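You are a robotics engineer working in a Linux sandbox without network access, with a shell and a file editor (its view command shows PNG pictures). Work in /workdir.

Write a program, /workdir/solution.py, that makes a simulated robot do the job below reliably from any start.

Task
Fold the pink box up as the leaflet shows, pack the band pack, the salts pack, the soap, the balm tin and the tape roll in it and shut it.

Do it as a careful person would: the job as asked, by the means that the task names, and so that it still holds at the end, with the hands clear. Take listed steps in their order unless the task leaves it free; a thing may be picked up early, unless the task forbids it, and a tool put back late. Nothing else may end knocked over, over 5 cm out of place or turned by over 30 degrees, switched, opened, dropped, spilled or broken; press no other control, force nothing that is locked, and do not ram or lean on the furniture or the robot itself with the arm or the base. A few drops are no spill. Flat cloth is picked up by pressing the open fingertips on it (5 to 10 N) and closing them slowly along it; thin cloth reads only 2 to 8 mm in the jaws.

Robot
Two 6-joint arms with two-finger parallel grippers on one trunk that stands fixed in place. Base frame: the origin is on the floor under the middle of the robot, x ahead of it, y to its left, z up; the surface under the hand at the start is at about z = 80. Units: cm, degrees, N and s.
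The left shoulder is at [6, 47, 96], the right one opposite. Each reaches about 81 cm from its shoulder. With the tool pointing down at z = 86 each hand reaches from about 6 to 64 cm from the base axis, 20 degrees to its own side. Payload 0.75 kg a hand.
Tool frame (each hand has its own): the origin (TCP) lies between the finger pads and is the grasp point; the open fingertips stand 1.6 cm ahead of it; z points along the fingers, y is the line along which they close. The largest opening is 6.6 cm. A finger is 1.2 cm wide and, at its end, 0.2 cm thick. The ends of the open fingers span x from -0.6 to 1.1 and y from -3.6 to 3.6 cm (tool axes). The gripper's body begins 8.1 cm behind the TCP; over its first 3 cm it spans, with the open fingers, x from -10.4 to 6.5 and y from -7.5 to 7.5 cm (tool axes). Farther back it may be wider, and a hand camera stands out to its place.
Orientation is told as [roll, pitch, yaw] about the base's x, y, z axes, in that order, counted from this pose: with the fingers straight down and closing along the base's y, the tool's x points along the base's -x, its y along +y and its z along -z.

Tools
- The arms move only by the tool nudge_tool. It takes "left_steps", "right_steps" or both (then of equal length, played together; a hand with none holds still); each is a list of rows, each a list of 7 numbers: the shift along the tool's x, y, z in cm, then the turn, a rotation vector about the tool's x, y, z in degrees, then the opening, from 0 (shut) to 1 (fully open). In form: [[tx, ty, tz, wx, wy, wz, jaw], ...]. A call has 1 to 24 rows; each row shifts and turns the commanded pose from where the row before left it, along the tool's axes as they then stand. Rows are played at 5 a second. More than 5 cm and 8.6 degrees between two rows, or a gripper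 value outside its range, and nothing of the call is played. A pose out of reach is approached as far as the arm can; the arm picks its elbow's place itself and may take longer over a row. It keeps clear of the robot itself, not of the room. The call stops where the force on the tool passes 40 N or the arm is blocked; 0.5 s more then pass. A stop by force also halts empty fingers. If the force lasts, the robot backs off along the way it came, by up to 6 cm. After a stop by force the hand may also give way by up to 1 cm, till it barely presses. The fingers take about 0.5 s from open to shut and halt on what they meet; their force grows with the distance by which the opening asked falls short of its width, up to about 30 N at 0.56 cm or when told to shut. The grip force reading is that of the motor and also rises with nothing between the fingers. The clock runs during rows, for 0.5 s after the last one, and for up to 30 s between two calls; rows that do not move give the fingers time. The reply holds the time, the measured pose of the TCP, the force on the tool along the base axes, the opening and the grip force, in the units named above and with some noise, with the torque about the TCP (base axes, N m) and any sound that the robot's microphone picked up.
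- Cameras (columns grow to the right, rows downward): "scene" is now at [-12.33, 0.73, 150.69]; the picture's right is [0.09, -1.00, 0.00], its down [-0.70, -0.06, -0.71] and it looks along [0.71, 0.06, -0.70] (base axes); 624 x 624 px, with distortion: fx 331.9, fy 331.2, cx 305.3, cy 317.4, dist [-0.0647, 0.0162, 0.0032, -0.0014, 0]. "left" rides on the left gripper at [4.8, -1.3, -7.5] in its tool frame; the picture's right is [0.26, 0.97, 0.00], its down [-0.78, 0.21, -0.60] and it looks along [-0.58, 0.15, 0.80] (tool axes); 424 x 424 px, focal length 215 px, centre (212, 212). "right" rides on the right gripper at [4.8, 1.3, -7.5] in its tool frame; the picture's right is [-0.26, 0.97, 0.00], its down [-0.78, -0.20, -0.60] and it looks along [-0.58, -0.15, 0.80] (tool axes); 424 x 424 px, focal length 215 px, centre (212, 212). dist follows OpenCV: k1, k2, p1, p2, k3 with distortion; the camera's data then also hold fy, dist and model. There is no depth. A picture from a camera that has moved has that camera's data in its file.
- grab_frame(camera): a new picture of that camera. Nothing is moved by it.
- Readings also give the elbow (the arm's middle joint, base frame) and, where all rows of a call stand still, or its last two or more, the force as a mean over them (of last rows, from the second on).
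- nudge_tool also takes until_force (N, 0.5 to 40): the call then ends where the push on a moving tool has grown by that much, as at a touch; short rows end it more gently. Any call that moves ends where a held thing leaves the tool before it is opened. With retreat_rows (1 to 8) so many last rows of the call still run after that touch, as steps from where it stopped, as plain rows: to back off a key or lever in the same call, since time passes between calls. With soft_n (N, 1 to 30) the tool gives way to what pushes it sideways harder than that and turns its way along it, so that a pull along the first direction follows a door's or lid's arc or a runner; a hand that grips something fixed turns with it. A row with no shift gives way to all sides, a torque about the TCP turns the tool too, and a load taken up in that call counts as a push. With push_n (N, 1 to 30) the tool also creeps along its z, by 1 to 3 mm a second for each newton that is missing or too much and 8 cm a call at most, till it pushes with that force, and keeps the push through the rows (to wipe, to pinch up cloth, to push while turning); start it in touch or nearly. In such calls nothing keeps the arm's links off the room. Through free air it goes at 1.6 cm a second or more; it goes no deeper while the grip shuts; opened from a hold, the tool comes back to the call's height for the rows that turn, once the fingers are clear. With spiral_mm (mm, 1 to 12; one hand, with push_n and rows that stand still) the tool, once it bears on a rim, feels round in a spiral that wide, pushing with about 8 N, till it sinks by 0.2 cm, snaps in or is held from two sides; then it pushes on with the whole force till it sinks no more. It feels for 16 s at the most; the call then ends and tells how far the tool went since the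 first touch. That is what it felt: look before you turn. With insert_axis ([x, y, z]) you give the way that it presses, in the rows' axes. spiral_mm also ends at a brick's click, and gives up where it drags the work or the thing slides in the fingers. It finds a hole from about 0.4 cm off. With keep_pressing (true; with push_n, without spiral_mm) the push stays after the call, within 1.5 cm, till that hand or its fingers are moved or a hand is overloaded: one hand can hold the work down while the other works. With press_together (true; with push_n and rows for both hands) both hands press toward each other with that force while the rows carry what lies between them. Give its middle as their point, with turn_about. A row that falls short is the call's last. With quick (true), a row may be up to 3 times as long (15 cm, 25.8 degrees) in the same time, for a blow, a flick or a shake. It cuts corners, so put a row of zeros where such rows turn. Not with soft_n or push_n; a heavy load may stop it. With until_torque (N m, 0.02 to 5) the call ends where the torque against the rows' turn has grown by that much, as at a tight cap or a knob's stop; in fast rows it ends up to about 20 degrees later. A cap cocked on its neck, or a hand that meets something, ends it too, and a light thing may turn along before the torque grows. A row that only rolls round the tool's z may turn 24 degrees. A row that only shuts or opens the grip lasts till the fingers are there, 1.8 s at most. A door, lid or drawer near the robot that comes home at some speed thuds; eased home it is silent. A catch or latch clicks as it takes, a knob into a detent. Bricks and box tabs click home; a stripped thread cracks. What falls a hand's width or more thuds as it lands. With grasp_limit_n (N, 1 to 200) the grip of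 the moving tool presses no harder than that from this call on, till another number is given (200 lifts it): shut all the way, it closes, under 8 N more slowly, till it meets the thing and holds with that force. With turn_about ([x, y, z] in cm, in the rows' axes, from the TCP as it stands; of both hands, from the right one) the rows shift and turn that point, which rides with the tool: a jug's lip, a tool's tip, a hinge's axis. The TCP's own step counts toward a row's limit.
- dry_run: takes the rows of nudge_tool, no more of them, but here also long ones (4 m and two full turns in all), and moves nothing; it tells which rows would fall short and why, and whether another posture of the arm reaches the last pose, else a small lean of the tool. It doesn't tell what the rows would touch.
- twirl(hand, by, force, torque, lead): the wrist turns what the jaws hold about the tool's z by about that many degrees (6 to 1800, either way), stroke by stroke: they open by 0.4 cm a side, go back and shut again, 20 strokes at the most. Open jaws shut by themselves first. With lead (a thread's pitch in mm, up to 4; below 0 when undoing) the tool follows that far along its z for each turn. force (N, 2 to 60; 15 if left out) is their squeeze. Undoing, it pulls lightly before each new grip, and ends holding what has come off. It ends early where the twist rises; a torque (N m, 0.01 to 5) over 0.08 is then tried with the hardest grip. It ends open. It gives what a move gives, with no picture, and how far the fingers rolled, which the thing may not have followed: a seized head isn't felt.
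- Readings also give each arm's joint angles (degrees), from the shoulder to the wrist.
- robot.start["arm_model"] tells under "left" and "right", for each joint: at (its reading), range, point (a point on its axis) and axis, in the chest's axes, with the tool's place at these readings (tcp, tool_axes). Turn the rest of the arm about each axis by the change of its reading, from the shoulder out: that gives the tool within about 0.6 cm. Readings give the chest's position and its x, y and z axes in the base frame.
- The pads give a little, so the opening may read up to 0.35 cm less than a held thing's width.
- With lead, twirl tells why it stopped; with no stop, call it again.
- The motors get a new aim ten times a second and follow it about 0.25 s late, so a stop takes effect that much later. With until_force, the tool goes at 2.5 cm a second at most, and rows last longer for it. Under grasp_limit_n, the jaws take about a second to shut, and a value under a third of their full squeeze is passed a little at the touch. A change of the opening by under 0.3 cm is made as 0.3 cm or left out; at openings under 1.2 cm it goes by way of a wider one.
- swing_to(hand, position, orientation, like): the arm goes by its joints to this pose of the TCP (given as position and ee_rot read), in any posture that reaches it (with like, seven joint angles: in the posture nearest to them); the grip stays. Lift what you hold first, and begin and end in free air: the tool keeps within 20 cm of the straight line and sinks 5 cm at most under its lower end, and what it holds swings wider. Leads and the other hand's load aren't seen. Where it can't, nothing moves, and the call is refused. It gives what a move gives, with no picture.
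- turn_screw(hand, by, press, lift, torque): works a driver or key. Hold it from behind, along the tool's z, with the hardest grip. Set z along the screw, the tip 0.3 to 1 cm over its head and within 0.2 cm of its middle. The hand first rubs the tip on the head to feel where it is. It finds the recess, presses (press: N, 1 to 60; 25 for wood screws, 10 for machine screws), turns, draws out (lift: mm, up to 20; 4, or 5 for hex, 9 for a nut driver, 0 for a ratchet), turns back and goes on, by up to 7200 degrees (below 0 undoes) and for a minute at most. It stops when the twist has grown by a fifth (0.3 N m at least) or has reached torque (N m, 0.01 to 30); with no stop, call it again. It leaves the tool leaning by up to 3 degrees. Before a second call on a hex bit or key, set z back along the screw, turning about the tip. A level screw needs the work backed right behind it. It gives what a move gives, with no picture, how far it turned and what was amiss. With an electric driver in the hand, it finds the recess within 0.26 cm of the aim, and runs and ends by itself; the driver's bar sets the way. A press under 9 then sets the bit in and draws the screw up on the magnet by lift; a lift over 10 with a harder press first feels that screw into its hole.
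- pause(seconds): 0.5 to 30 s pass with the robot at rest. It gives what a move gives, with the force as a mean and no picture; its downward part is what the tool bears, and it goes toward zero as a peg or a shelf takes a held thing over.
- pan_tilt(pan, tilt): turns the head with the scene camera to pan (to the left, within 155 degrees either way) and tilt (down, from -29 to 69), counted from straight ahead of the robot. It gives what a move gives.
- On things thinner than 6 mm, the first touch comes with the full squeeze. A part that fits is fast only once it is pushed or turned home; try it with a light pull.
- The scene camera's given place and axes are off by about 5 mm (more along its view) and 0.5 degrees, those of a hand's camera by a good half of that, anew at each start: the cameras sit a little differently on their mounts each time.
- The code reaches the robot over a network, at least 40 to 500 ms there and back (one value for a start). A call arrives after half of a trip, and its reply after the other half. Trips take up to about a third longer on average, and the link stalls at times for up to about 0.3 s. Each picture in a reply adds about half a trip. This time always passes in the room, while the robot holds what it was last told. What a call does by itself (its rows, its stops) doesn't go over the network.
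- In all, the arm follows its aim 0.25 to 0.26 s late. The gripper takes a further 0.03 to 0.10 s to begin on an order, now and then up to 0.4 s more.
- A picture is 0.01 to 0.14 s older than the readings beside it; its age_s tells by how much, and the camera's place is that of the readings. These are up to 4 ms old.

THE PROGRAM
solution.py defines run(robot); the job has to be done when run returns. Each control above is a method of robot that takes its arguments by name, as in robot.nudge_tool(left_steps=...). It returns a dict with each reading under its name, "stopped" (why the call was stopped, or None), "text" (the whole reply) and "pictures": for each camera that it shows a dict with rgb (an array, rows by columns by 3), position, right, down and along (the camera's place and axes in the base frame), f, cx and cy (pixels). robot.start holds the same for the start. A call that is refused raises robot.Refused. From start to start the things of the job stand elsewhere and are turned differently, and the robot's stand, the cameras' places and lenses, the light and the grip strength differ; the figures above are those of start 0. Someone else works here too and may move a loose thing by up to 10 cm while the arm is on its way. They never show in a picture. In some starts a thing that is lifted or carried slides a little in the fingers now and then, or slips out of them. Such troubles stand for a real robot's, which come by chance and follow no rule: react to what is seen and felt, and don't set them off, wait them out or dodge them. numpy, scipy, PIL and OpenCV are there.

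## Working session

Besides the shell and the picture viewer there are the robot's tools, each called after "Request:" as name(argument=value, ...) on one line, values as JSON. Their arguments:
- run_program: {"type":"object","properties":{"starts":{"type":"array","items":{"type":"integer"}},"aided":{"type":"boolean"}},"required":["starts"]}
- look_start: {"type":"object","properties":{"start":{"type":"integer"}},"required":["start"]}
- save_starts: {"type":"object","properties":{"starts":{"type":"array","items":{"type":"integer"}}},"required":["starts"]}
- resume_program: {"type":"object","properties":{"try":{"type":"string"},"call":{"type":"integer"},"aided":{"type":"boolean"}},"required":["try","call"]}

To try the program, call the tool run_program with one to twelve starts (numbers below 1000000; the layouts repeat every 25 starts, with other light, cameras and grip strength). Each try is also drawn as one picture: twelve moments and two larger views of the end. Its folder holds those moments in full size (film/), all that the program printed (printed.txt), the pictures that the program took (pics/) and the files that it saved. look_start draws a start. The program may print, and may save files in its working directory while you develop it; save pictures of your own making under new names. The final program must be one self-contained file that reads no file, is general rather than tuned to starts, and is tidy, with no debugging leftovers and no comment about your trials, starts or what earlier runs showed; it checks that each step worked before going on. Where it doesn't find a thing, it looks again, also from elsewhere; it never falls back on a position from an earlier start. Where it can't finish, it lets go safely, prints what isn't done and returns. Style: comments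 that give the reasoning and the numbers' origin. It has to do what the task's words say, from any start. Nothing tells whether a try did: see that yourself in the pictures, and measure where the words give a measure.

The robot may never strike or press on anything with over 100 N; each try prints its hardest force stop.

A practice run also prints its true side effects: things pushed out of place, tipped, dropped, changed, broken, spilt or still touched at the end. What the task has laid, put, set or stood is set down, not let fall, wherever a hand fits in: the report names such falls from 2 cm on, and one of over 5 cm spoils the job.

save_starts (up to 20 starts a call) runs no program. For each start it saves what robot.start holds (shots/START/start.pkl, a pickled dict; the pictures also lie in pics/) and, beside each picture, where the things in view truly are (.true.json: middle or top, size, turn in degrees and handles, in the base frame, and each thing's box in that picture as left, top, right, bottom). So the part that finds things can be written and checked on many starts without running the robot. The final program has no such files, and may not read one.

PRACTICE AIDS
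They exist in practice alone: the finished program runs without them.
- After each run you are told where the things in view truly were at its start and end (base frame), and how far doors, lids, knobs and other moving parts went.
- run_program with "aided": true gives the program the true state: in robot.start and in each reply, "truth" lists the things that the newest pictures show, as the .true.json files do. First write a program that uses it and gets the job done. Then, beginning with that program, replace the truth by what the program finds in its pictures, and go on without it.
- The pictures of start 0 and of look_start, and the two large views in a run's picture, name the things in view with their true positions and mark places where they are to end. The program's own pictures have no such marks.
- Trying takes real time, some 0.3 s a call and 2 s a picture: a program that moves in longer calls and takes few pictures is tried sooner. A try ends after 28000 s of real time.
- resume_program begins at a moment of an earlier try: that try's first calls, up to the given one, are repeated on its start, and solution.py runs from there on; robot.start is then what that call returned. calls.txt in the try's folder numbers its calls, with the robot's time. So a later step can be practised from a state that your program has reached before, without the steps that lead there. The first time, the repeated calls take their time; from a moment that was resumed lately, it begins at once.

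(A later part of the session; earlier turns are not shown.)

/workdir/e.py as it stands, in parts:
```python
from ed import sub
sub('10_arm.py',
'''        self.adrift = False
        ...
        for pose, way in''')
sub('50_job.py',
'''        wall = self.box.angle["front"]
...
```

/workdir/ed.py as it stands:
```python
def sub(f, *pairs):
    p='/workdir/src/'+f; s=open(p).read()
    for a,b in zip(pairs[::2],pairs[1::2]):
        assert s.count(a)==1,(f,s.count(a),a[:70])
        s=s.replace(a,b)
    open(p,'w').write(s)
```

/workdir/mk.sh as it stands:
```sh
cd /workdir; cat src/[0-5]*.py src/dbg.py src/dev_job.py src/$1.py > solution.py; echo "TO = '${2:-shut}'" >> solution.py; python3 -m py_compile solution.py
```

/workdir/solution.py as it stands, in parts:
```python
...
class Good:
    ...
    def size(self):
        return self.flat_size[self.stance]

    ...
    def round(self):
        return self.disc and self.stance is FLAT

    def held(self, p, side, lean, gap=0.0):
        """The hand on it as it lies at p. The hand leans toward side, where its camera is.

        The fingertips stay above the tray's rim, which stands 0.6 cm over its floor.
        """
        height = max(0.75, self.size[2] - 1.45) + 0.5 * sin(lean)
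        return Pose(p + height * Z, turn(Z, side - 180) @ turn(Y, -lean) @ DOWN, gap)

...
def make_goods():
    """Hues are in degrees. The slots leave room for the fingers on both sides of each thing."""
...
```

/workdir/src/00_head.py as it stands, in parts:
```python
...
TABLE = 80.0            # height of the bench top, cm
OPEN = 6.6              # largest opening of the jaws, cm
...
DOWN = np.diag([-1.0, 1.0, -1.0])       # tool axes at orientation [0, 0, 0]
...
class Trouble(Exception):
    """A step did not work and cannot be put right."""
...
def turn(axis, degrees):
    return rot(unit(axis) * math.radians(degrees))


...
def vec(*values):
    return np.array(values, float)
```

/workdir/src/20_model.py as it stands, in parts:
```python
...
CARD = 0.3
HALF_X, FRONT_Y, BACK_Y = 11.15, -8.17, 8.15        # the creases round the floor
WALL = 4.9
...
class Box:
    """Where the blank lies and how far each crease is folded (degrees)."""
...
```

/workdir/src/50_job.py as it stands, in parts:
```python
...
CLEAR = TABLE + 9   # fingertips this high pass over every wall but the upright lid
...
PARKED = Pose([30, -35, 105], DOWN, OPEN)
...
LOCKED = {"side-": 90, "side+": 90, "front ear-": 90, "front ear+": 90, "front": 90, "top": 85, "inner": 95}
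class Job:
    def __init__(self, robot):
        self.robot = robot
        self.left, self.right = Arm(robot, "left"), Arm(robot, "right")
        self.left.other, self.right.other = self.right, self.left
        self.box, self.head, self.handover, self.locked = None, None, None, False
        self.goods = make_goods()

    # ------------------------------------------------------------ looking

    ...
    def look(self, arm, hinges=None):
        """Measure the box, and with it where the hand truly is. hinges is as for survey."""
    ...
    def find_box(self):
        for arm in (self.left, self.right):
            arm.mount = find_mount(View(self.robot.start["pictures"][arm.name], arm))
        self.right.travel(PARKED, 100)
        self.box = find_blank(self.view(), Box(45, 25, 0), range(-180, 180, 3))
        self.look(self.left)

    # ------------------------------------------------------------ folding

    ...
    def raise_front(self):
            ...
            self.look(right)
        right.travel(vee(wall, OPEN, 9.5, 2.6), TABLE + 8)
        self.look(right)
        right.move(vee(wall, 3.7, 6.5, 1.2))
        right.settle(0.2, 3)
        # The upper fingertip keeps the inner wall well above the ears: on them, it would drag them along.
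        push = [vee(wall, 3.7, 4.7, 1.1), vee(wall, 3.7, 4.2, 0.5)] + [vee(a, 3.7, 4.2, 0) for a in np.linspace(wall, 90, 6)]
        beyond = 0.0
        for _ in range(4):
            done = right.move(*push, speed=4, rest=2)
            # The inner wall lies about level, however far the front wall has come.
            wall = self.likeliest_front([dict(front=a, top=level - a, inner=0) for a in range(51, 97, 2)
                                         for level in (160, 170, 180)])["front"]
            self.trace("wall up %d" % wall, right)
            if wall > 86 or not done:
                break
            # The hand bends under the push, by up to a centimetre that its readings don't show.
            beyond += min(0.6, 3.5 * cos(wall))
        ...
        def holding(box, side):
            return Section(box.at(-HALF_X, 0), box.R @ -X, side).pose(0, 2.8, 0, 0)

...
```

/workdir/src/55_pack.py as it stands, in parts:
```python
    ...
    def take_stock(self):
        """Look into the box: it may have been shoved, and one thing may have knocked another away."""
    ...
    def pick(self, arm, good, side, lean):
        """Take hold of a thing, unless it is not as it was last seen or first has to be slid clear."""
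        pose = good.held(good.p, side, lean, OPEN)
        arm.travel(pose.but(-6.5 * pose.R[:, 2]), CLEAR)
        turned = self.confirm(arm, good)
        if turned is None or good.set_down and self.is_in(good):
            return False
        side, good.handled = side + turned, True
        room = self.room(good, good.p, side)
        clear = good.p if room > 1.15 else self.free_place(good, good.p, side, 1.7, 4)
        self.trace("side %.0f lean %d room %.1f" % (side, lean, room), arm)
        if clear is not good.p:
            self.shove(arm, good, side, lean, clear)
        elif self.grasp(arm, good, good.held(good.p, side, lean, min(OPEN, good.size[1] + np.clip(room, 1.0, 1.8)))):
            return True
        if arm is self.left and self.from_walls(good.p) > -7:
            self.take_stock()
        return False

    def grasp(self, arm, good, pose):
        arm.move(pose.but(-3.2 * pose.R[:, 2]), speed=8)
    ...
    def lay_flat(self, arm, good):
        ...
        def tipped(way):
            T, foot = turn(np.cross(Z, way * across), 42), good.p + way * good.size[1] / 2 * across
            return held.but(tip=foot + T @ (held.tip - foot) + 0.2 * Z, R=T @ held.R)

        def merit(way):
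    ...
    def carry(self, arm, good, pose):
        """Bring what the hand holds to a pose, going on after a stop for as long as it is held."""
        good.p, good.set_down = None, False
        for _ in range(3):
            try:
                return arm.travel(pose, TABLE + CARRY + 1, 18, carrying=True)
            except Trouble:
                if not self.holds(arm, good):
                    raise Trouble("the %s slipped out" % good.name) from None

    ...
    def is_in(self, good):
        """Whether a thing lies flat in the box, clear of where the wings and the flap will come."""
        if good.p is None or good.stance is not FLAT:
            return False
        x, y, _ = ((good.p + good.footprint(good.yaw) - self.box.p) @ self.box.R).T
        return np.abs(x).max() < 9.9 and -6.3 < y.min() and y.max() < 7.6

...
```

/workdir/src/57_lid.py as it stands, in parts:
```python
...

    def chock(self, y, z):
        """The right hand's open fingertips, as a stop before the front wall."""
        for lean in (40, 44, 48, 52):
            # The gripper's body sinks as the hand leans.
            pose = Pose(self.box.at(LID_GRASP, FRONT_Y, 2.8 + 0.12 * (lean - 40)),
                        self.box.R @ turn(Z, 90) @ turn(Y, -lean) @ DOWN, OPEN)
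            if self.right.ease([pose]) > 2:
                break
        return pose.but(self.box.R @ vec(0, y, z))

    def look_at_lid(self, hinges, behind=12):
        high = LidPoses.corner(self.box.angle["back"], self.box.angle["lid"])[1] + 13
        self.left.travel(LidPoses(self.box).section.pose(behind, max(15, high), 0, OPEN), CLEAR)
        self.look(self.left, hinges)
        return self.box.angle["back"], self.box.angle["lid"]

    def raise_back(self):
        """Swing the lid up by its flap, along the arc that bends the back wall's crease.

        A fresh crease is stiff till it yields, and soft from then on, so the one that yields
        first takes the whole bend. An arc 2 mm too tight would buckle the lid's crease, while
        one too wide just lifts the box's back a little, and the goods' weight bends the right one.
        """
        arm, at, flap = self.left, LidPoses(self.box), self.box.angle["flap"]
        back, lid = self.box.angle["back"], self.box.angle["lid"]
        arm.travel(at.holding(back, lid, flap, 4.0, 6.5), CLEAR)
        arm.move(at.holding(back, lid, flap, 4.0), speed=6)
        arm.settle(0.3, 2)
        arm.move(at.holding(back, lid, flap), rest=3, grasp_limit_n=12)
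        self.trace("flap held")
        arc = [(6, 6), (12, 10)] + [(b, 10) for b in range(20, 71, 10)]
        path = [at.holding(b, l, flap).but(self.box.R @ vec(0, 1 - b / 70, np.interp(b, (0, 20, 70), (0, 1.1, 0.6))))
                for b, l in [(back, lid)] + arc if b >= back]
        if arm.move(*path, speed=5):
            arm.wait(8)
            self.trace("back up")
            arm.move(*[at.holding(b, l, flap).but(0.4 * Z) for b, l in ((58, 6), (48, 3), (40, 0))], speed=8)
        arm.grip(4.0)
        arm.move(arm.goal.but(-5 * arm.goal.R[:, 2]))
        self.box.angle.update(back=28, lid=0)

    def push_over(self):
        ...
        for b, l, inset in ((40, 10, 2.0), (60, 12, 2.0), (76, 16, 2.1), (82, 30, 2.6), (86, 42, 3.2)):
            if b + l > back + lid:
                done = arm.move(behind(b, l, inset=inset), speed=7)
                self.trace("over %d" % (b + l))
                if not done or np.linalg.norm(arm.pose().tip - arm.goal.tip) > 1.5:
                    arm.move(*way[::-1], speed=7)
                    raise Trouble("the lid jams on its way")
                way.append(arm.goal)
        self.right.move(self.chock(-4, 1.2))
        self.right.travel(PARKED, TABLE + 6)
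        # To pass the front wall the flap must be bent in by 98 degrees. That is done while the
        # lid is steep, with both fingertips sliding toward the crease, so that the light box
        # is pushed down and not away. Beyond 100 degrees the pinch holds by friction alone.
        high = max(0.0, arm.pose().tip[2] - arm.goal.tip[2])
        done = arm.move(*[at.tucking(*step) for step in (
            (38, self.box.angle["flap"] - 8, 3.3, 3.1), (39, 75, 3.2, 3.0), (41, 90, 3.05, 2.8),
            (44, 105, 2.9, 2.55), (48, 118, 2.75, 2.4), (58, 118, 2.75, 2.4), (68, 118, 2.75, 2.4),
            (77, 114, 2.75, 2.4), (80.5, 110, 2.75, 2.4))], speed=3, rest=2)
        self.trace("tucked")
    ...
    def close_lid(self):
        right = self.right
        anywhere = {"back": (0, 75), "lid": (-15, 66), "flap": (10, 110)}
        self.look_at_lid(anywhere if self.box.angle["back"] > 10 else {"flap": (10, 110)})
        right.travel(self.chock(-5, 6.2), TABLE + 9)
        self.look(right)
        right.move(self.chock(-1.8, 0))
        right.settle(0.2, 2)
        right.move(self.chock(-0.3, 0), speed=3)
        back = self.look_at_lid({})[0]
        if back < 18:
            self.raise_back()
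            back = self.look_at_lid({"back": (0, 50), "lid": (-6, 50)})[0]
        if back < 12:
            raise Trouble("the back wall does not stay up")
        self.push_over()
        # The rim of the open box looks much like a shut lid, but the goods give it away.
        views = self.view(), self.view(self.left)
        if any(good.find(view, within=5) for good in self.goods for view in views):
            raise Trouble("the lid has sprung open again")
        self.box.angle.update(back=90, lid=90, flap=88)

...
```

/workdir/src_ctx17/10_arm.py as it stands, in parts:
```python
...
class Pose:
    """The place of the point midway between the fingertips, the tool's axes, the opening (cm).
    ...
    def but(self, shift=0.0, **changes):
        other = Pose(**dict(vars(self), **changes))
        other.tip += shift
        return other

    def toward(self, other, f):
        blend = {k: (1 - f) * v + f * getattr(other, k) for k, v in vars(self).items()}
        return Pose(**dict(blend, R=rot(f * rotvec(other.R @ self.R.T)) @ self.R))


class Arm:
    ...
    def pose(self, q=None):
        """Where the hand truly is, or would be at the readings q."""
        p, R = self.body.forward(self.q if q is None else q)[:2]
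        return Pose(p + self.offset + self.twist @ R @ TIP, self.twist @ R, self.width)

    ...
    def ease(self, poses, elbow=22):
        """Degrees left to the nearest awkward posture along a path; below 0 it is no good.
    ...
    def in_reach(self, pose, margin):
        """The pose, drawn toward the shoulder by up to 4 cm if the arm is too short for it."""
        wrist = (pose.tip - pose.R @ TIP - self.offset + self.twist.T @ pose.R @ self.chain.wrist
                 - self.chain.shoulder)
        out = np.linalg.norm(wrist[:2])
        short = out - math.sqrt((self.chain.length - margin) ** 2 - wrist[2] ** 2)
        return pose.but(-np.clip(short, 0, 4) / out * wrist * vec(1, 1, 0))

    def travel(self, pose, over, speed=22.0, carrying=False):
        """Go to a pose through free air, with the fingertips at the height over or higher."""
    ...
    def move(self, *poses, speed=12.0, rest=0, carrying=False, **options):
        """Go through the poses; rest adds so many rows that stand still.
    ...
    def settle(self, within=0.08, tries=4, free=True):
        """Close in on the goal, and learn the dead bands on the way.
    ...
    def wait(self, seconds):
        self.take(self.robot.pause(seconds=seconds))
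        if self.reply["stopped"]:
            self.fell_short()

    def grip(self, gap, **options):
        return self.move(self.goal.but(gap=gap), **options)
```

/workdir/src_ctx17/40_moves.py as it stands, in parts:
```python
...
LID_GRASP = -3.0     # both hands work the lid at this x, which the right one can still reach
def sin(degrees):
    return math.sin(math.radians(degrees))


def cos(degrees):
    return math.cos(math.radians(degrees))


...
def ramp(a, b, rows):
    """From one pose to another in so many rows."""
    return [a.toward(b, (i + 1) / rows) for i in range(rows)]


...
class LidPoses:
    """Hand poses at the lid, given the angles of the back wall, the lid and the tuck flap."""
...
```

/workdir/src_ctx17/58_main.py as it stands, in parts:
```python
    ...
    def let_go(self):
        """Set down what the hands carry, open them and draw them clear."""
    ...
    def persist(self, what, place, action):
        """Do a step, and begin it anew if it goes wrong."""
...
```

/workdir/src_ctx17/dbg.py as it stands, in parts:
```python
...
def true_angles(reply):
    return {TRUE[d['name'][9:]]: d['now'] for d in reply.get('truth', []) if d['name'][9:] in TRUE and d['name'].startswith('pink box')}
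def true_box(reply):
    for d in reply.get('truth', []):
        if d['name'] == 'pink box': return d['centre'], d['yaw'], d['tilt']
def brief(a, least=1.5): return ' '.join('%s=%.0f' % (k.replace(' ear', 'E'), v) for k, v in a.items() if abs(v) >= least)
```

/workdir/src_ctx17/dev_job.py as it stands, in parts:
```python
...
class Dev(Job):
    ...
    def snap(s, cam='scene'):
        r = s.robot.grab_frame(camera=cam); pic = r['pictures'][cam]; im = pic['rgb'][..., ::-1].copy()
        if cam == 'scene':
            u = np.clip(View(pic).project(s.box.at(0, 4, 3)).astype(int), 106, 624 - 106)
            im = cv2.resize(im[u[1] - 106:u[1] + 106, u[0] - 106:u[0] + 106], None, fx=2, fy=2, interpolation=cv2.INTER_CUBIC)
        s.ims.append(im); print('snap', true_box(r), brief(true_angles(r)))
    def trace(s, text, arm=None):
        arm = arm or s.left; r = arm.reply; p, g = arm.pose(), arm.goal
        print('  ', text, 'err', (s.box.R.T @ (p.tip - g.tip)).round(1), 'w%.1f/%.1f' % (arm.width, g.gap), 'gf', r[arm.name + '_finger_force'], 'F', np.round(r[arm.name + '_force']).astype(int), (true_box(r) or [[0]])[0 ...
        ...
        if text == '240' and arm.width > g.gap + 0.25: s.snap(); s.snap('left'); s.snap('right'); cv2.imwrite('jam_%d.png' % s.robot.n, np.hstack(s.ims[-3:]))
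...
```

```bash
cd /workdir && python3 - <<'E'
from ed import sub
sub('55_pack.py', '''        self.look(self.left)
        view = self.view(self.left)
''', '''        self.look(self.left)
        view, self.stirred = self.view(self.left), False
''', '''        side, good.handled = side + turned, True
''', '''        side, good.handled, self.stirred = side + turned, True, True
''', '''        for _ in range(3):
            # What has fallen goes first''', '''        for _ in range(4):
            # What has fallen goes first''', '''            self.take_stock()
            if all(self.is_in(good) for good in self.goods):
                return
''', '''            if not self.stirred and all(self.is_in(good) for good in self.goods):
                return
            self.take_stock()
''')
sub('50_job.py', '''        self.goods = make_goods()
''', '''        self.goods = make_goods()
        self.stirred = False        # whether a good has been touched since the last look into the box
''')
E
grep -h "back up" runs/09[26]_*/printed.txt | cut -c1-170
```

```text
   back up err [ 0.3  0.1 -0.2] w0.2/0.0 gf 13.6 F [-6  9 -2] [41.0, 22.7] top=95 lid=11 wing+=102 backE-=88
   back up err [ 0.1 -0.   0.2] w0.2/0.0 gf 10.1 F [-8  7 -2] [40.5, 26.9] top=92 flap=77 lid=11 wing+=103 side+=89
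   back up err [-0.1 -0.1 -0.1] w0.2/0.0 gf 13.9 F [-8  8 -2] [42.5, 21.3] top=95 lid=10
   back up err [ 0.1 -0.3 -0.2] w0.2/0.0 gf 14.0 F [-8 11 -2] [41.3, 21.5] flap=74 top=93 lid=10
   back up err [-0.1 -0.1  0.2] w0.2/0.0 gf 15.8 F [-8 10 -2] [39.6, 22.1] top=95 lid=10
   back up err [ 0.1  0.  -0. ] w0.2/0.0 gf 13.5 F [-9 11 -1] [40.7, 21.5] top=93 lid=11
   back up err [ 0.2 -0.  -0.1] w0.2/0.0 gf 13.1 F [-8 10 -2] [41.0, 22.7] top=92 lid=10
   back up err [ 0.   0.1 -0.2] w0.2/0.0 gf 14.6 F [-8  9 -2] [39.8, 22.0] top=92 lid=10 side+=90
   back up err [ 0.3  0.  -0.1] w0.2/0.0 gf 14.6 F [-8 10 -2] [40.7, 22.6] top=92 lid=11
   back up err [-0.  -0.1 -0.3] w0.2/0.0 gf 13.1 F [-7  9 -1] [40.5, 22.3] top=92 lid=10
   back up err [ 0.1 -0.2 -0.3] w0.2/0.0 gf 12.9 F [-6  8 -2] [40.4, 22.2] top=91 lid=10 wing+=97
   back up err [ 0.2  0.  -0.1] w0.2/0.0 gf 10.9 F [-7  9 -1] [40.8, 27.2] top=92 lid=11 wing+=99
   back up err [ 0.2  0.1 -0.2] w0.2/0.0 gf 15.0 F [-7 11 -2] [40.0, 22.0] top=92 lid=11
   back up err [ 0.4  0.  -0.1] w0.2/0.0 gf 12.4 F [-7  9 -3] [40.5, 22.6] top=92 lid=11 backE-=88
   back up err [ 0.2 -0.1 -0.2] w0.2/0.0 gf 14.3 F [-7  9 -1] [40.9, 21.4] top=92 lid=10
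   back up err [0.2 0.  0.1] w0.2/0.0 gf 14.3 F [-6  9 -2] [40.4, 23.0] top=92 lid=10
   back up err [ 0.1 -0.1 -0.2] w0.2/0.0 gf 13.9 F [-8  8 -2] [39.6, 25.8] top=95 lid=10
   back up err [-0.1 -0.3 -0.3] w0.2/0.0 gf 14.6 F [-8 10 -2] [40.1, 21.3] top=94 lid=10
```

```bash
cd /workdir && cat > src/x27.py <<'E'
def show(J, tag):
    r = J.robot.last; a = true_angles(r)
    print(tag, true_box(r), ' '.join('%s=%.1f' % (k, a[k]) for k in ('back', 'lid', 'flap', 'back ear-', 'back ear+') if k in a), 'w', J.left.width, 'err', (J.left.pose().tip - J.left.goal.tip).round(1))
def cold(J):
    r = J.robot.grab_frame(camera='scene'); tb = true_box(r)
    J.box = Box(*tb[0][:2], tb[1]); J.box.angle.update(LOCKED); J.box.angle.update({'back ear-': 86, 'back ear+': 90, 'wing-': 98, 'wing+': 98, 'flap': 66}); J.box.angle.update(true_angles(r))
    J.locked = True; print(brief(true_angles(r)))
    for x, y, z in ((-8, 0, 18), (0, 12, 22), (-6, 4, 20)):
        J.left.travel(Pose(J.box.at(x, y, z), J.box.R @ DOWN, OPEN), TABLE + 22); J.look(J.left)
    J.right.travel(J.right.in_reach(Pose(J.box.at(-7, -16, 11), J.box.R @ turn(Z, 70) @ turn(Y, -15) @ DOWN, OPEN), 2), TABLE + 11); J.look(J.right)
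    for g in J.goods: g.p = J.box.at(*g.slot, CARD)
def script(J):
    cold(J); right = J.right
    J.look_at_lid({"flap": (10, 110)})
    right.travel(J.chock(-5, 6.2), TABLE + 9); J.look(right); right.move(J.chock(-1.8, 0)); right.settle(0.2, 2); right.move(J.chock(-0.3, 0), speed=3)
    J.look_at_lid({}); J.robot.grab_frame(camera='scene')
    arm, at, flap = J.left, LidPoses(J.box), J.box.angle["flap"]
    arm.travel(at.holding(0, 0, flap, 4.0, 6.5), CLEAR); arm.move(at.holding(0, 0, flap, 4.0), speed=6); arm.settle(0.3, 2); show(J, 'around')
    arm.move(at.holding(0, 0, flap), rest=3, grasp_limit_n=12); show(J, 'held')
    for b, l in [(0, 0), (6, 6), (12, 10)] + [(b, 10) for b in (20, 25, 30, 35, 40, 45, 50, 60, 70)]:
        arm.move(at.holding(b, l, flap - BIAS * np.interp(b, (0, 20, 45, 70), (0, 1, 1, 0))).but(J.box.R @ vec(0, 1 - b / 70, np.interp(b, (0, 20, 70), (0, 1.1, 0.6)))), speed=5); show(J, 'b%d' % b)
        if b in (30, 50): J.snap()
    J.snap()
BIAS = 0
E
sh mk.sh x27
```

```text
(no output)
```

Request:
resume_program(try="097_start504", call=691, aided=true)

```text
start 504: the program ran to its end; ended at 1281 s after 53 calls; force stops 1, the hardest at 86 N; side effects: kit box front is still touched; kit box flap is still touched; picture: runs/098_start504/film.png
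truly, at the start (base frame, cm): pink box middle [51.1, 28.3, 80.1], turned -13.0 degrees; band pack middle [52.9, 1.3, 81.5], turned -87.0 degrees; pink box inside top [51.1, 28.5, 80.3], turned -13.0 degrees; salts pack middle [45.5, 1.4, 81.6], turned -94.0 degrees; soap middle [38.2, 1.3, 81.3], turned -88.0 degrees; balm tin middle [49.4, -8.6, 81.3], turned -90.0 degrees; tape roll middle [40.9, -8.6, 81.6], turned -90.0 degrees; dark goods tray middle [45.4, -3.4, 80.5], turned -90.0 degrees; pink box left front ear middle [35.4, 20.9, 80.1], turned to -0.0 degrees (shut 90.0, open 0.0); pink box left side middle [37.8, 31.3, 80.1], turned to 0.0 degrees (shut 90.0, open 0.0); pink box front wall middle [48.7, 17.9, 80.1], turned to -0.0 degrees (shut 90.0, open 0.0); pink box wall top middle [48.1, 15.2, 80.1], turned to -0.0 degrees (shut 90.0, open 0.0); pink box inner wall middle [47.5, 12.6, 80.1], turned to -0.0 degrees (shut 90.0, open 0.0); add key middle [63.1, -5.5, 85.9], slid to -0.0 (shut 0.0, open 0.2); start key middle [63.1, -9.5, 85.9], slid to -0.0 (shut 0.0, open 0.2); pink box left back ear middle [40.2, 41.6, 80.1], turned to 0.0 degrees (shut 90.0, open 0.0)
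truly, at the end (base frame, cm): pink box middle [40.6, 22.4, 80.7], turned 0.0 degrees; band pack middle [35.8, 25.7, 82.1], turned -1.0 degrees; pink box inside top [40.6, 22.6, 80.8], turned 0.0 degrees; salts pack middle [35.2, 20.1, 81.9], turned 0.0 degrees; soap middle [44.2, 25.7, 82.0], turned 0.0 degrees; balm tin middle [40.9, 20.4, 81.6], turned -46.0 degrees; tape roll middle [47.2, 19.8, 81.9], turned -38.0 degrees; pink box lid flap middle [40.6, 33.2, 101.5], turned to 62.4 degrees (shut 90.0, open 0.0); pink box front wall middle [40.5, 14.1, 82.6], turned to 89.4 degrees (shut 90.0, open 0.0); pink box wall top middle [40.5, 14.3, 85.1], turned to 91.7 degrees (shut 90.0, open 0.0); pink box lid middle [40.6, 34.2, 92.8], turned to 30.6 degrees (shut 90.0, open 0.0); pink box left lid wing middle [30.2, 32.4, 93.2], turned to 99.0 degrees (shut 90.0, open 0.0); pink box left side middle [29.4, 22.3, 83.1], turned to 89.3 degrees (shut 90.0, open 0.0); pink box right lid wing middle [51.0, 32.3, 93.3], turned to 98.8 degrees (shut 90.0, open 0.0); pink box right side middle [51.8, 22.3, 83.2], turned to 89.4 degrees (shut 90.0, open 0.0); pink box left back ear middle [32.2, 30.3, 83.6], turned to 86.5 degrees (shut 90.0, open 0.0)
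truly, parts that move: pink box left front ear turns from 90 (shut) to 0 (open) degrees: -0 at the start, -32.2 to 147.5 on the way, 89.6 at the end; pink box left side turns from 90 (shut) to 0 (open) degrees: 0 at the start, 0 to 147.7 on the way, 89.3 at the end; pink box front wall turns from 90 (shut) to 0 (open) degrees: -0 at the start, -0.1 to 91.9 on the way, 89.4 at the end; pink box wall top turns from 90 (shut) to 0 (open) degrees: -0 at the start, -0.1 to 150.2 on the way, 91.7 at the end; pink box inner wall turns from 90 (shut) to 0 (open) degrees: -0 at the start, -1.2 to 106.5 on the way, 87.5 at the end; add key slides from 0 (shut) to 2 (open) mm: -0 at the start, -0 to -0 on the way, -0 at the end; start key slides from 0 (shut) to 2 (open) mm: -0 at the start, -0 to -0 on the way, -0 at the end; pink box left back ear turns from 90 (shut) to 0 (open) degrees: 0 at the start, -32.1 to 160.8 on the way, 86.5 at the end
```

```bash
cd /workdir; cut -c1-200 runs/098_start504/printed.txt | grep -v "^ *$"
```

```text
side-=92 top=92 backE-=80 inner=88 front=89 backE+=94 side+=89 wing-=99
   sync l
look 7 l s229/259 h172/192 box [40.2 22.1] -0.3 ([-0.1  0.1])  | ERR 
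look 10 l s259/287 h140/153 box [40.2 22.2] -0.5 ([-0.1  0.2])  | ERR 
look 13 l s246/275 h166/193 box [40.2 22.1] -0.5 ([-0.1  0.1])  | ERR 
   sync r
look 19 r s228/259 h133/160 box [40.4 22.1] 0.0 ([0.1 0.1])  | ERR 
look 22 l s248/267 h73/74 box [40.2 22.1] -0.6 ([-0.1  0.1]) flap=66 | ERR 
look 25 r s258/277 h159/191 box [40.4 22.2] -0.4 ([0.1 0.2])  | ERR 
look 32 l s205/224 h72/76 box [40.3 22.5] -0.7 ([-0.   0.2])  | ERR 
around ([40.3, 22.3, 80.1], 0.0, 0) lid=-0.0 flap=67.7 w 3.91 err [ 0.1 -0.2  0. ]
held ([40.3, 22.3, 80.1], 0.0, 0) lid=-0.0 flap=67.7 w 2.05 err [-0.2 -0.3 -0.1]
b0 ([40.3, 22.4, 80.1], -1.0, 0) lid=-0.0 flap=51.3 w 0.59 err [-0.  -0.3 -0.2]
b6 ([40.3, 23.0, 80.3], 0.0, 1) lid=5.1 flap=66.1 w 0.23 err [-0.3 -0.2 -0.2]
b12 ([40.3, 22.9, 81.0], -1.0, 6) lid=6.0 flap=69.6 w 0.23 err [0.  0.1 0.1]
b20 ([40.4, 22.6, 81.5], -1.0, 9) lid=7.5 flap=71.7 w 0.23 err [0.1 0.3 0.2]
b25 ([40.4, 22.6, 81.5], -1.0, 10) lid=10.1 flap=72.0 w 0.23 err [0.2 0.4 0.3]
b30 ([40.5, 22.5, 81.3], 0.0, 8) lid=13.6 flap=71.8 w 0.23 err [ 0.1  0.5 -0. ]
snap ([40.5, 22.5, 81.3], 0.0, 8) flap=72 front=89 top=92 lid=14 wing-=99 side-=90 wing+=99 side+=89
b35 ([40.5, 22.5, 81.0], 0.0, 6) lid=14.8 flap=70.5 w 0.23 err [ 0.2  0.4 -0.1]
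b40 ([40.5, 22.5, 81.0], 0.0, 6) lid=18.4 flap=68.9 back ear-=82.1 w 0.23 err [0.2 0.4 0.1]
b45 ([40.5, 22.5, 80.9], 0.0, 5) lid=24.2 flap=67.0 back ear-=82.5 w 0.23 err [0.2 0.3 0.1]
b50 ([40.6, 22.5, 80.9], 0.0, 5) lid=29.4 flap=65.4 back ear-=82.9 w 0.23 err [0.3 0.2 0.1]
snap ([40.6, 22.5, 80.9], 0.0, 5) flap=65 front=89 top=92 lid=29 wing-=99 side-=89 wing+=99 side+=89 backE-=83
b60 ([40.6, 22.5, 80.8], 0.0, 4) lid=30.6 flap=63.6 back ear-=85.1 w 0.23 err [0.3 0.2 0.1]
b70 ([40.6, 22.4, 80.7], 0.0, 3) lid=30.6 flap=62.4 back ear-=86.5 w 0.23 err [0.3 0.1 0.1]
snap ([40.6, 22.4, 80.7], 0.0, 3) flap=62 front=89 top=92 lid=31 wing-=99 side-=89 wing+=99 side+=89 backE-=86
```

```bash
cd /workdir && sed -i 's/^BIAS = 0/BIAS = 20/; s/rest=3, grasp_limit_n=12/rest=6, grasp_limit_n=12/' src/x27.py && sh mk.sh x27
```

```text
(no output)
```

Request:
resume_program(try="097_start504", call=691, aided=true)

```text
start 504: the program ran to its end; ended at 1282 s after 53 calls; force stops 0; side effects: kit box front is still touched; kit box flap is still touched; picture: runs/099_start504/film.png
truly, at the start (base frame, cm): pink box middle [51.1, 28.3, 80.1], turned -13.0 degrees; band pack middle [52.9, 1.3, 81.5], turned -87.0 degrees; pink box inside top [51.1, 28.5, 80.3], turned -13.0 degrees; salts pack middle [45.5, 1.4, 81.6], turned -94.0 degrees; soap middle [38.2, 1.3, 81.3], turned -88.0 degrees; balm tin middle [49.4, -8.6, 81.3], turned -90.0 degrees; tape roll middle [40.9, -8.6, 81.6], turned -90.0 degrees; dark goods tray middle [45.4, -3.4, 80.5], turned -90.0 degrees; pink box left front ear middle [35.4, 20.9, 80.1], turned to -0.0 degrees (shut 90.0, open 0.0); pink box left side middle [37.8, 31.3, 80.1], turned to 0.0 degrees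 (shut 90.0, open 0.0); pink box front wall middle [48.7, 17.9, 80.1], turned to -0.0 degrees (shut 90.0, open 0.0); pink box wall top middle [48.1, 15.2, 80.1], turned to -0.0 degrees (shut 90.0, open 0.0); pink box inner wall middle [47.5, 12.6, 80.1], turned to -0.0 degrees (shut 90.0, open 0.0); add key middle [63.1, -5.5, 85.9], slid to -0.0 (shut 0.0, open 0.2); start key middle [63.1, -9.5, 85.9], slid to -0.0 (shut 0.0, open 0.2); pink box left back ear middle [40.2, 41.6, 80.1], turned to 0.0 degrees (shut 90.0, open 0.0)
truly, at the end (base frame, cm): pink box middle [40.6, 22.4, 80.7], turned 0.0 degrees; band pack middle [35.8, 25.7, 82.1], turned -1.0 degrees; pink box inside top [40.6, 22.6, 80.8], turned 0.0 degrees; salts pack middle [35.2, 20.1, 81.9], turned 0.0 degrees; soap middle [44.2, 25.7, 82.0], turned 0.0 degrees; balm tin middle [41.0, 20.4, 81.6], turned -46.0 degrees; tape roll middle [47.1, 19.7, 81.9], turned -39.0 degrees; pink box lid flap middle [40.7, 33.1, 101.7], turned to 63.2 degrees (shut 90.0, open 0.0); pink box front wall middle [40.5, 14.1, 82.6], turned to 89.4 degrees (shut 90.0, open 0.0); pink box wall top middle [40.5, 14.3, 85.1], turned to 91.7 degrees (shut 90.0, open 0.0); pink box lid middle [40.7, 34.0, 93.0], turned to 26.6 degrees (shut 90.0, open 0.0); pink box left lid wing middle [30.3, 32.3, 93.5], turned to 99.0 degrees (shut 90.0, open 0.0); pink box left side middle [29.4, 22.4, 83.1], turned to 89.3 degrees (shut 90.0, open 0.0); pink box right lid wing middle [51.1, 32.1, 93.5], turned to 98.8 degrees (shut 90.0, open 0.0); pink box right side middle [51.8, 22.2, 83.1], turned to 89.4 degrees (shut 90.0, open 0.0); pink box left back ear middle [32.2, 30.3, 83.7], turned to 86.8 degrees (shut 90.0, open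 0.0)
truly, parts that move: pink box left front ear turns from 90 (shut) to 0 (open) degrees: -0 at the start, -0 to 89.6 on the way, 89.6 at the end; pink box left side turns from 90 (shut) to 0 (open) degrees: 0 at the start, 0 to 91.6 on the way, 89.3 at the end; pink box front wall turns from 90 (shut) to 0 (open) degrees: -0 at the start, -0 to 89.4 on the way, 89.4 at the end; pink box wall top turns from 90 (shut) to 0 (open) degrees: -0 at the start, -0 to 91.7 on the way, 91.7 at the end; pink box inner wall turns from 90 (shut) to 0 (open) degrees: -0 at the start, -0 to 87.5 on the way, 87.5 at the end; add key slides from 0 (shut) to 2 (open) mm: -0 at the start, -0 to -0 on the way, -0 at the end; start key slides from 0 (shut) to 2 (open) mm: -0 at the start, -0 to -0 on the way, -0 at the end; pink box left back ear turns from 90 (shut) to 0 (open) degrees: 0 at the start, 0 to 86.8 on the way, 86.8 at the end
```

```bash
cd /workdir; cut -c1-200 runs/099_start504/printed.txt | grep "^b\|held"
```

```text
held ([40.3, 22.3, 80.1], 0.0, 0) lid=-0.0 flap=67.7 w 1.03 err [-0.2 -0.  -0. ]
b0 ([40.2, 22.8, 80.1], -1.0, 0) lid=-0.0 flap=65.3 w 0.21 err [-0.  -0.4 -0.1]
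b6 ([40.2, 23.0, 80.5], -1.0, 2) lid=4.0 flap=61.5 w 0.23 err [-0.2 -0.1 -0.1]
b12 ([40.2, 22.9, 81.1], -1.0, 7) lid=4.7 flap=60.1 w 0.23 err [-0.3  0.2  0. ]
b20 ([40.2, 22.6, 81.7], -1.0, 11) lid=5.9 flap=54.7 w 0.23 err [-0.2  0.4  0. ]
b25 ([40.3, 22.6, 81.6], -1.0, 11) lid=8.7 flap=54.1 w 0.23 err [-0.1  0.5  0.2]
b30 ([40.3, 22.5, 81.6], 0.0, 10) lid=11.9 flap=53.8 w 0.25 err [-0.1  0.7  0.1]
b35 ([40.4, 22.5, 81.4], 0.0, 9) lid=14.3 flap=52.9 w 0.25 err [-0.1  0.7  0.2]
b40 ([40.5, 22.5, 81.1], 0.0, 7) lid=16.2 flap=51.9 w 0.25 err [-0.   0.6 -0. ]
b45 ([40.5, 22.5, 81.0], 0.0, 6) lid=21.9 flap=49.6 w 0.25 err [ 0.1  0.6 -0.1]
b50 ([40.5, 22.5, 81.0], 0.0, 6) lid=26.7 flap=51.1 w 0.23 err [0.1 0.5 0. ]
b60 ([40.6, 22.4, 80.8], 0.0, 5) lid=26.7 flap=57.0 back ear-=85.5 w 0.23 err [0.2 0.4 0.1]
b70 ([40.6, 22.4, 80.7], 0.0, 4) lid=26.6 flap=63.2 back ear-=86.8 w 0.23 err [0.2 0.2 0.2]
```

```bash
cd /workdir && python3 - <<'E'
s=open('src/x27.py').read()
i=s.index('def script')
s=s[:i]+'''def clamp(J, z, press=0.0):
    for lean in (40, 44, 48, 52, 56, 60):
        pose = Pose(J.box.at(LID_GRASP, FRONT_Y + 1.0, WALL + CARD + 0.6), J.box.R @ turn(Z, 90) @ turn(Y, -lean) @ DOWN, OPEN)
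        if J.right.ease([pose]) > 2: break
    return pose.but(z * Z, press=press)
def back_of(J):
    tb = true_box(J.robot.last); d = {d['name']: d for d in J.robot.last['truth']}
    try: v = np.array(d['pink box lid']['centre']) - tb[0] - 8.3 * vec(0, cos(tb[2]), sin(tb[2]))
    except KeyError: return 0
    return math.degrees(math.atan2(v[2], v[1])) - tb[2] - 0.61 * d['pink box lid']['now']
def script(J):
    cold(J); right = J.right
    J.look_at_lid({"flap": (10, 110)})
    right.travel(J.chock(-5, 6.2), TABLE + 9); J.look(right); right.move(clamp(J, 2.5), clamp(J, 1.0)); right.settle(0.2, 2)
    right.move(*ramp(right.goal, clamp(J, 0, 10), 4)); J.trace('clamped', right); J.snap('right')
    J.look_at_lid({}); J.snap()
    arm, at, flap = J.left, LidPoses(J.box), J.box.angle["flap"]
    arm.travel(at.holding(0, 0, flap, 4.0, 6.5), CLEAR); arm.move(at.holding(0, 0, flap, 4.0), speed=6); arm.settle(0.3, 2); show(J, 'around')
    arm.move(at.holding(0, 0, flap), rest=8, grasp_limit_n=12); show(J, 'held')
    O = J.box.at(0, FRONT_Y)
    for t, b, l in [(1, 4, 3), (4, 12, 8)] + [(6, b, 10) for b in (20, 25, 30, 35, 40, 45, 50)] + [(4, 60, 10), (2, 70, 10)]:
        p, T = at.holding(b, l, flap), turn(J.box.R @ X, t)
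        arm.move(p.but(tip=O + T @ (p.tip - O), R=T @ p.R), speed=5); show(J, 'b%d back=%.0f' % (b, back_of(J)))
        if b in (30, 50): J.snap()
    J.snap(); J.trace('clamped', right); J.snap('right')
'''
open('src/x27.py','w').write(s)
E
sh mk.sh x27
```

```text
(no output)
```

Request:
resume_program(try="097_start504", call=691, aided=true)

```text
start 504: the program ran to its end; ended at 1282 s after 54 calls; force stops 0; side effects: kit box roll is still touched; kit box flap is still touched; picture: runs/100_start504/film.png
truly, at the start (base frame, cm): pink box middle [51.1, 28.3, 80.1], turned -13.0 degrees; band pack middle [52.9, 1.3, 81.5], turned -87.0 degrees; pink box inside top [51.1, 28.5, 80.3], turned -13.0 degrees; salts pack middle [45.5, 1.4, 81.6], turned -94.0 degrees; soap middle [38.2, 1.3, 81.3], turned -88.0 degrees; balm tin middle [49.4, -8.6, 81.3], turned -90.0 degrees; tape roll middle [40.9, -8.6, 81.6], turned -90.0 degrees; dark goods tray middle [45.4, -3.4, 80.5], turned -90.0 degrees; pink box left front ear middle [35.4, 20.9, 80.1], turned to -0.0 degrees (shut 90.0, open 0.0); pink box left side middle [37.8, 31.3, 80.1], turned to 0.0 degrees (shut 90.0, open 0.0); pink box front wall middle [48.7, 17.9, 80.1], turned to -0.0 degrees (shut 90.0, open 0.0); pink box wall top middle [48.1, 15.2, 80.1], turned to -0.0 degrees (shut 90.0, open 0.0); pink box inner wall middle [47.5, 12.6, 80.1], turned to -0.0 degrees (shut 90.0, open 0.0); add key middle [63.1, -5.5, 85.9], slid to -0.0 (shut 0.0, open 0.2); start key middle [63.1, -9.5, 85.9], slid to -0.0 (shut 0.0, open 0.2); pink box left back ear middle [40.2, 41.6, 80.1], turned to 0.0 degrees (shut 90.0, open 0.0)
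truly, at the end (base frame, cm): pink box middle [40.5, 22.3, 80.5], turned -1.0 degrees; band pack middle [35.7, 25.7, 81.9], turned -1.0 degrees; pink box inside top [40.5, 22.5, 80.7], turned -1.0 degrees; salts pack middle [35.1, 20.0, 81.8], turned 0.0 degrees; soap middle [44.1, 25.6, 81.8], turned 0.0 degrees; balm tin middle [40.8, 20.3, 81.5], turned -47.0 degrees; tape roll middle [47.0, 19.6, 81.8], turned -39.0 degrees; pink box lid flap middle [40.6, 32.0, 101.7], turned to 64.8 degrees (shut 90.0, open 0.0); pink box wall top middle [40.4, 14.2, 85.0], turned to 94.9 degrees (shut 90.0, open 0.0); pink box front wall middle [40.4, 14.0, 82.6], turned to 89.4 degrees (shut 90.0, open 0.0); pink box inner wall middle [40.4, 14.7, 82.6], turned to 84.2 degrees (shut 90.0, open 0.0); pink box lid middle [40.6, 33.0, 93.1], turned to 15.8 degrees (shut 90.0, open 0.0); pink box left lid wing middle [30.2, 31.3, 93.6], turned to 99.0 degrees (shut 90.0, open 0.0); pink box left side middle [29.3, 22.3, 83.0], turned to 89.8 degrees (shut 90.0, open 0.0); pink box right lid wing middle [51.0, 31.1, 93.6], turned to 98.8 degrees (shut 90.0, open 0.0); pink box right side middle [51.6, 22.1, 83.0], turned to 89.8 degrees (shut 90.0, open 0.0)
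truly, parts that move: pink box left front ear turns from 90 (shut) to 0 (open) degrees: -0 at the start, -0 to 89.6 on the way, 89.6 at the end; pink box left side turns from 90 (shut) to 0 (open) degrees: 0 at the start, 0 to 91.6 on the way, 89.8 at the end; pink box front wall turns from 90 (shut) to 0 (open) degrees: -0 at the start, -0 to 90.6 on the way, 89.4 at the end; pink box wall top turns from 90 (shut) to 0 (open) degrees: -0 at the start, -0 to 94.9 on the way, 94.9 at the end; pink box inner wall turns from 90 (shut) to 0 (open) degrees: -0 at the start, -0 to 87.5 on the way, 84.2 at the end; add key slides from 0 (shut) to 2 (open) mm: -0 at the start, -0 to -0 on the way, -0 at the end; start key slides from 0 (shut) to 2 (open) mm: -0 at the start, -0 to -0 on the way, -0 at the end; pink box left back ear turns from 90 (shut) to 0 (open) degrees: 0 at the start, 0 to 88 on the way, 88 at the end
```

```bash
cd /workdir; cut -c1-200 runs/100_start504/printed.txt | grep "^b\|held\|clamp\|Err\|File"
```

```text
   clamped err [-0.  -0.3 -0.3] w6.4/6.6 gf 0.1 F [ 6  8 21] [40.3, 22.0] 
held ([40.3, 22.0, 80.1], 0.0, 0) lid=0.0 flap=67.8 back ear-=80.5 w 0.3 err [-0.1 -0.1 -0.1]
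b4 back=5 ([40.3, 22.0, 80.1], 0.0, 0) lid=4.6 flap=64.7 back ear-=80.6 w 0.23 err [-0.2 -0.1 -0. ]
b12 back=16 ([40.3, 22.1, 80.3], 0.0, 1) lid=10.8 flap=61.5 back ear-=81.2 w 0.23 err [-0.1 -0.2 -0.1]
b20 back=22 ([40.4, 22.3, 80.7], 0.0, 4) lid=13.9 flap=61.8 back ear-=81.9 w 0.23 err [-0.  0. -0.]
b25 back=24 ([40.4, 22.3, 80.8], 0.0, 4) lid=15.9 flap=63.0 back ear-=82.4 w 0.23 err [-0.   0.2 -0.3]
b30 back=27 ([40.4, 22.3, 80.8], 0.0, 5) lid=17.4 flap=62.9 back ear-=83.2 w 0.23 err [ 0.   0.2 -0.2]
b35 back=32 ([40.4, 22.3, 80.8], 0.0, 5) lid=16.6 flap=63.1 back ear-=84.8 w 0.23 err [ 0.   0.2 -0.2]
b40 back=38 ([40.4, 22.3, 80.8], 0.0, 5) lid=16.5 flap=63.3 back ear-=85.5 w 0.23 err [ 0.1  0.2 -0.2]
b45 back=43 ([40.4, 22.3, 80.9], 0.0, 5) lid=16.2 flap=63.0 back ear-=86.2 w 0.23 err [ 0.1  0.1 -0.1]
b50 back=48 ([40.4, 22.3, 80.9], 0.0, 5) lid=16.0 flap=63.0 back ear-=86.6 w 0.23 err [ 0.1  0.1 -0.1]
b60 back=57 ([40.4, 22.3, 80.7], 0.0, 4) lid=15.8 flap=63.9 back ear-=87.4 w 0.23 err [0.1 0.2 0.1]
b70 back=66 ([40.5, 22.3, 80.5], -1.0, 3) lid=15.8 flap=64.5 back ear-=88.0 w 0.23 err [0.2 0.2 0.2]
   clamped err [-0.  -0.3 -0.3] w6.4/6.6 gf 0.1 F [ 6  8 21] [40.3, 22.0] 
```

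```bash
cd /workdir && python3 - <<'E'
from ed import sub
s=open('src/57_lid.py').read()
a=s.index('    def chock('); b=s.index('    def look_at_lid')
s=s[:a]+'''    def over_wall(self, y, z, press=0.0):
        """The right hand's open fingers, so far from where their lower edges bear on the front wall's top."""
        for lean in range(40, 61, 4):
            pose = Pose(self.box.at(LID_GRASP, FRONT_Y + 1.0, WALL + CARD + 0.5),
                        self.box.R @ turn(Z, 90) @ turn(Y, -lean) @ DOWN, OPEN)
            if self.right.ease([pose]) > 2:
                break
        return pose.but(self.box.R @ vec(0, y, z), press=press)

    def hold_box(self):
        """The packed box is lighter than its creases are stiff: unheld, it would tip or slide."""
        arm = self.right
        for press in (11, 8, 5):
            arm.travel(self.over_wall(-6, 3.3), TABLE + 9)
            self.look(arm)
            arm.move(self.over_wall(0, 2.5), self.over_wall(0, 1.1))
            arm.settle(0.2, 2)
            if arm.move(*ramp(arm.goal, self.over_wall(0, 0, press), 4)):
                self.trace("clamped", arm)
                return
        raise Trouble("the box could not be held down")

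'''+s[b:]
a=s.index('        A fresh crease is stiff till'); b=s.index('        if arm.move(*path, speed=5):')
s=s[:a]+'''        A fresh crease is stiff till it yields, and soft from then on, so the one that yields
        first takes the whole bend. An arc 2 mm too tight would buckle the lid's crease. So the
        arc is wide enough to tip the box by some degrees, against the hold of the right hand.
        """
        arm, at, flap = self.left, LidPoses(self.box), self.box.angle["flap"]
        back, lid = self.box.angle["back"], self.box.angle["lid"]
        arm.travel(at.holding(back, lid, flap, 4.0, 6.5), CLEAR)
        arm.move(at.holding(back, lid, flap, 4.0), speed=6)
        arm.settle(0.3, 2)
        arm.move(at.holding(back, lid, flap), rest=8, grasp_limit_n=12)
        self.trace("flap held")
        # A hand that lags behind the flap takes some more of the bend off the lid's crease.
        arc = [(1, 4, 3, 0), (4, 12, 8, 5), (6, 20, 10, 8), (7, 30, 10, 8), (7, 40, 10, 8), (6, 50, 10, 4),
               (4, 60, 10, 0), (2, 70, 10, 0)]
        path = [at.holding(b, l, flap - lag).turned(self.box.at(0, FRONT_Y), self.box.R @ X, tip)
                for tip, b, l, lag in arc if b + l > back + lid]
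'''+s[b:]
a=s.index('        right = self.right\n        anywhere'); b=s.index('        back = self.look_at_lid({})[0]')
s=s[:a]+'''        anywhere = {"back": (0, 75), "lid": (-15, 66), "flap": (10, 110)}
        self.look_at_lid(anywhere if self.box.angle["back"] + self.box.angle["lid"] > 10 else {"flap": (10, 110)})
        self.hold_box()
'''+s[b:]
s=s.replace('''        self.right.move(self.chock(-4, 1.2))
        self.right.travel(PARKED, TABLE + 6)
''','''        self.right.move(*ramp(self.right.goal, self.over_wall(0, 1.2), 2), self.over_wall(-5, 1.5))
        self.right.travel(PARKED, TABLE + 7)
''')
open('src/57_lid.py','w').write(s)
sub('10_arm.py','''    def toward(self, other, f):''','''    def turned(self, pivot, axis, degrees):
        T = turn(axis, degrees)
        return self.but(tip=pivot + T @ (self.tip - pivot), R=T @ self.R)

    def toward(self, other, f):''')
sub('55_pack.py','''            T, foot = turn(np.cross(Z, way * across), 42), good.p + way * good.size[1] / 2 * across
            return held.but(tip=foot + T @ (held.tip - foot) + 0.2 * Z, R=T @ held.R)
''','''            return held.turned(good.p + way * good.size[1] / 2 * across, np.cross(Z, way * across), 42).but(0.2 * Z)
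''')
s=open('src/x27.py').read()
s=s[:s.index('def clamp')]+'''def spoil(J):
    J.look_at_lid({"flap": (10, 110)}); J.hold_box(); J.look_at_lid({}); J.snap()
    arm, at, flap = J.left, LidPoses(J.box), J.box.angle["flap"]
    arm.travel(at.holding(0, 0, flap, 4.0, 6.5), CLEAR); arm.move(at.holding(0, 0, flap, 4.0), speed=6); arm.settle(0.3, 2)
    arm.move(at.holding(0, 0, flap), rest=8, grasp_limit_n=12)
    arm.move(*[at.holding(b, l, flap + 10) for b, l in ((0, 10), (2, 25), (5, 40), (10, 60))], speed=5); arm.wait(8); show(J, 'spoilt')
    arm.move(at.holding(0, 32, flap)); arm.grip(4.0); arm.move(arm.goal.but(-5 * arm.goal.R[:, 2])); J.box.angle.update(lid=26); J.let_go()
def script(J):
    cold(J)
    if SPOIL: spoil(J)
    print(J.persist('shut', None, J.shut)); J.snap()
SPOIL = 1
'''
open('src/x28.py','w').write(s)
E
sh mk.sh x28
```

```text
(no output)
```

Request:
resume_program(try="097_start504", call=691, aided=true)

```text
start 504: the program ran to its end; ended at 1773 s after 299 calls; force stops 0; side effects: none; picture: runs/101_start504/film.png
truly, at the start (base frame, cm): pink box middle [51.1, 28.3, 80.1], turned -13.0 degrees; band pack middle [52.9, 1.3, 81.5], turned -87.0 degrees; pink box inside top [51.1, 28.5, 80.3], turned -13.0 degrees; salts pack middle [45.5, 1.4, 81.6], turned -94.0 degrees; soap middle [38.2, 1.3, 81.3], turned -88.0 degrees; balm tin middle [49.4, -8.6, 81.3], turned -90.0 degrees; tape roll middle [40.9, -8.6, 81.6], turned -90.0 degrees; dark goods tray middle [45.4, -3.4, 80.5], turned -90.0 degrees; pink box left front ear middle [35.4, 20.9, 80.1], turned to -0.0 degrees (shut 90.0, open 0.0); pink box left side middle [37.8, 31.3, 80.1], turned to 0.0 degrees (shut 90.0, open 0.0); pink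 box front wall middle [48.7, 17.9, 80.1], turned to -0.0 degrees (shut 90.0, open 0.0); pink box wall top middle [48.1, 15.2, 80.1], turned to -0.0 degrees (shut 90.0, open 0.0); pink box inner wall middle [47.5, 12.6, 80.1], turned to -0.0 degrees (shut 90.0, open 0.0); add key middle [63.1, -5.5, 85.9], slid to -0.0 (shut 0.0, open 0.2); start key middle [63.1, -9.5, 85.9], slid to -0.0 (shut 0.0, open 0.2); pink box left back ear middle [40.2, 41.6, 80.1], turned to 0.0 degrees (shut 90.0, open 0.0)
truly, at the end (base frame, cm): pink box middle [39.6, 19.0, 80.2], turned 1.0 degrees; band pack middle [34.6, 22.0, 81.4], turned 1.0 degrees; pink box inside top [39.6, 19.1, 80.3], turned 1.0 degrees; salts pack middle [34.2, 16.4, 81.5], turned 2.0 degrees; soap middle [43.5, 21.7, 81.3], turned -1.0 degrees; balm tin middle [40.1, 13.9, 81.3], turned -47.0 degrees; tape roll middle [46.6, 15.1, 81.6], turned -42.0 degrees; pink box lid flap middle [39.2, 44.5, 91.0], turned to 56.8 degrees (shut 90.0, open 0.0); pink box left lid wing middle [28.9, 37.3, 86.3], turned to 98.9 degrees (shut 90.0, open 0.0); pink box lid middle [39.3, 38.3, 84.6], turned to 35.0 degrees (shut 90.0, open 0.0); pink box right lid wing middle [49.8, 37.7, 86.3], turned to 98.7 degrees (shut 90.0, open 0.0); pink box left back ear middle [31.1, 27.1, 82.6], turned to 81.1 degrees (shut 90.0, open 0.0); pink box back wall middle [39.5, 29.6, 80.1], turned to 0.0 degrees (shut 90.0, open 0.0); pink box right back ear middle [47.9, 26.7, 82.6], turned to 94.3 degrees (shut 90.0, open 0.0); pink box left side middle [28.5, 18.8, 82.6], turned to 90.3 degrees (shut 90.0, open 0.0); pink box right side middle [50.8, 19.1, 82.6], turned to 89.9 degrees (shut 90.0, open 0.0)
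truly, parts that move: pink box left front ear turns from 90 (shut) to 0 (open) degrees: -0 at the start, -0 to 89.6 on the way, 89.6 at the end; pink box left side turns from 90 (shut) to 0 (open) degrees: 0 at the start, 0 to 91.6 on the way, 90.3 at the end; pink box front wall turns from 90 (shut) to 0 (open) degrees: -0 at the start, -0 to 90.1 on the way, 89.4 at the end; pink box wall top turns from 90 (shut) to 0 (open) degrees: -0 at the start, -0 to 95.2 on the way, 95 at the end; pink box inner wall turns from 90 (shut) to 0 (open) degrees: -0 at the start, -0 to 87.5 on the way, 84 at the end; add key slides from 0 (shut) to 2 (open) mm: -0 at the start, -0 to -0 on the way, -0 at the end; start key slides from 0 (shut) to 2 (open) mm: -0 at the start, -0 to -0 on the way, -0 at the end; pink box left back ear turns from 90 (shut) to 0 (open) degrees: 0 at the start, 0 to 81.1 on the way, 81.1 at the end
```

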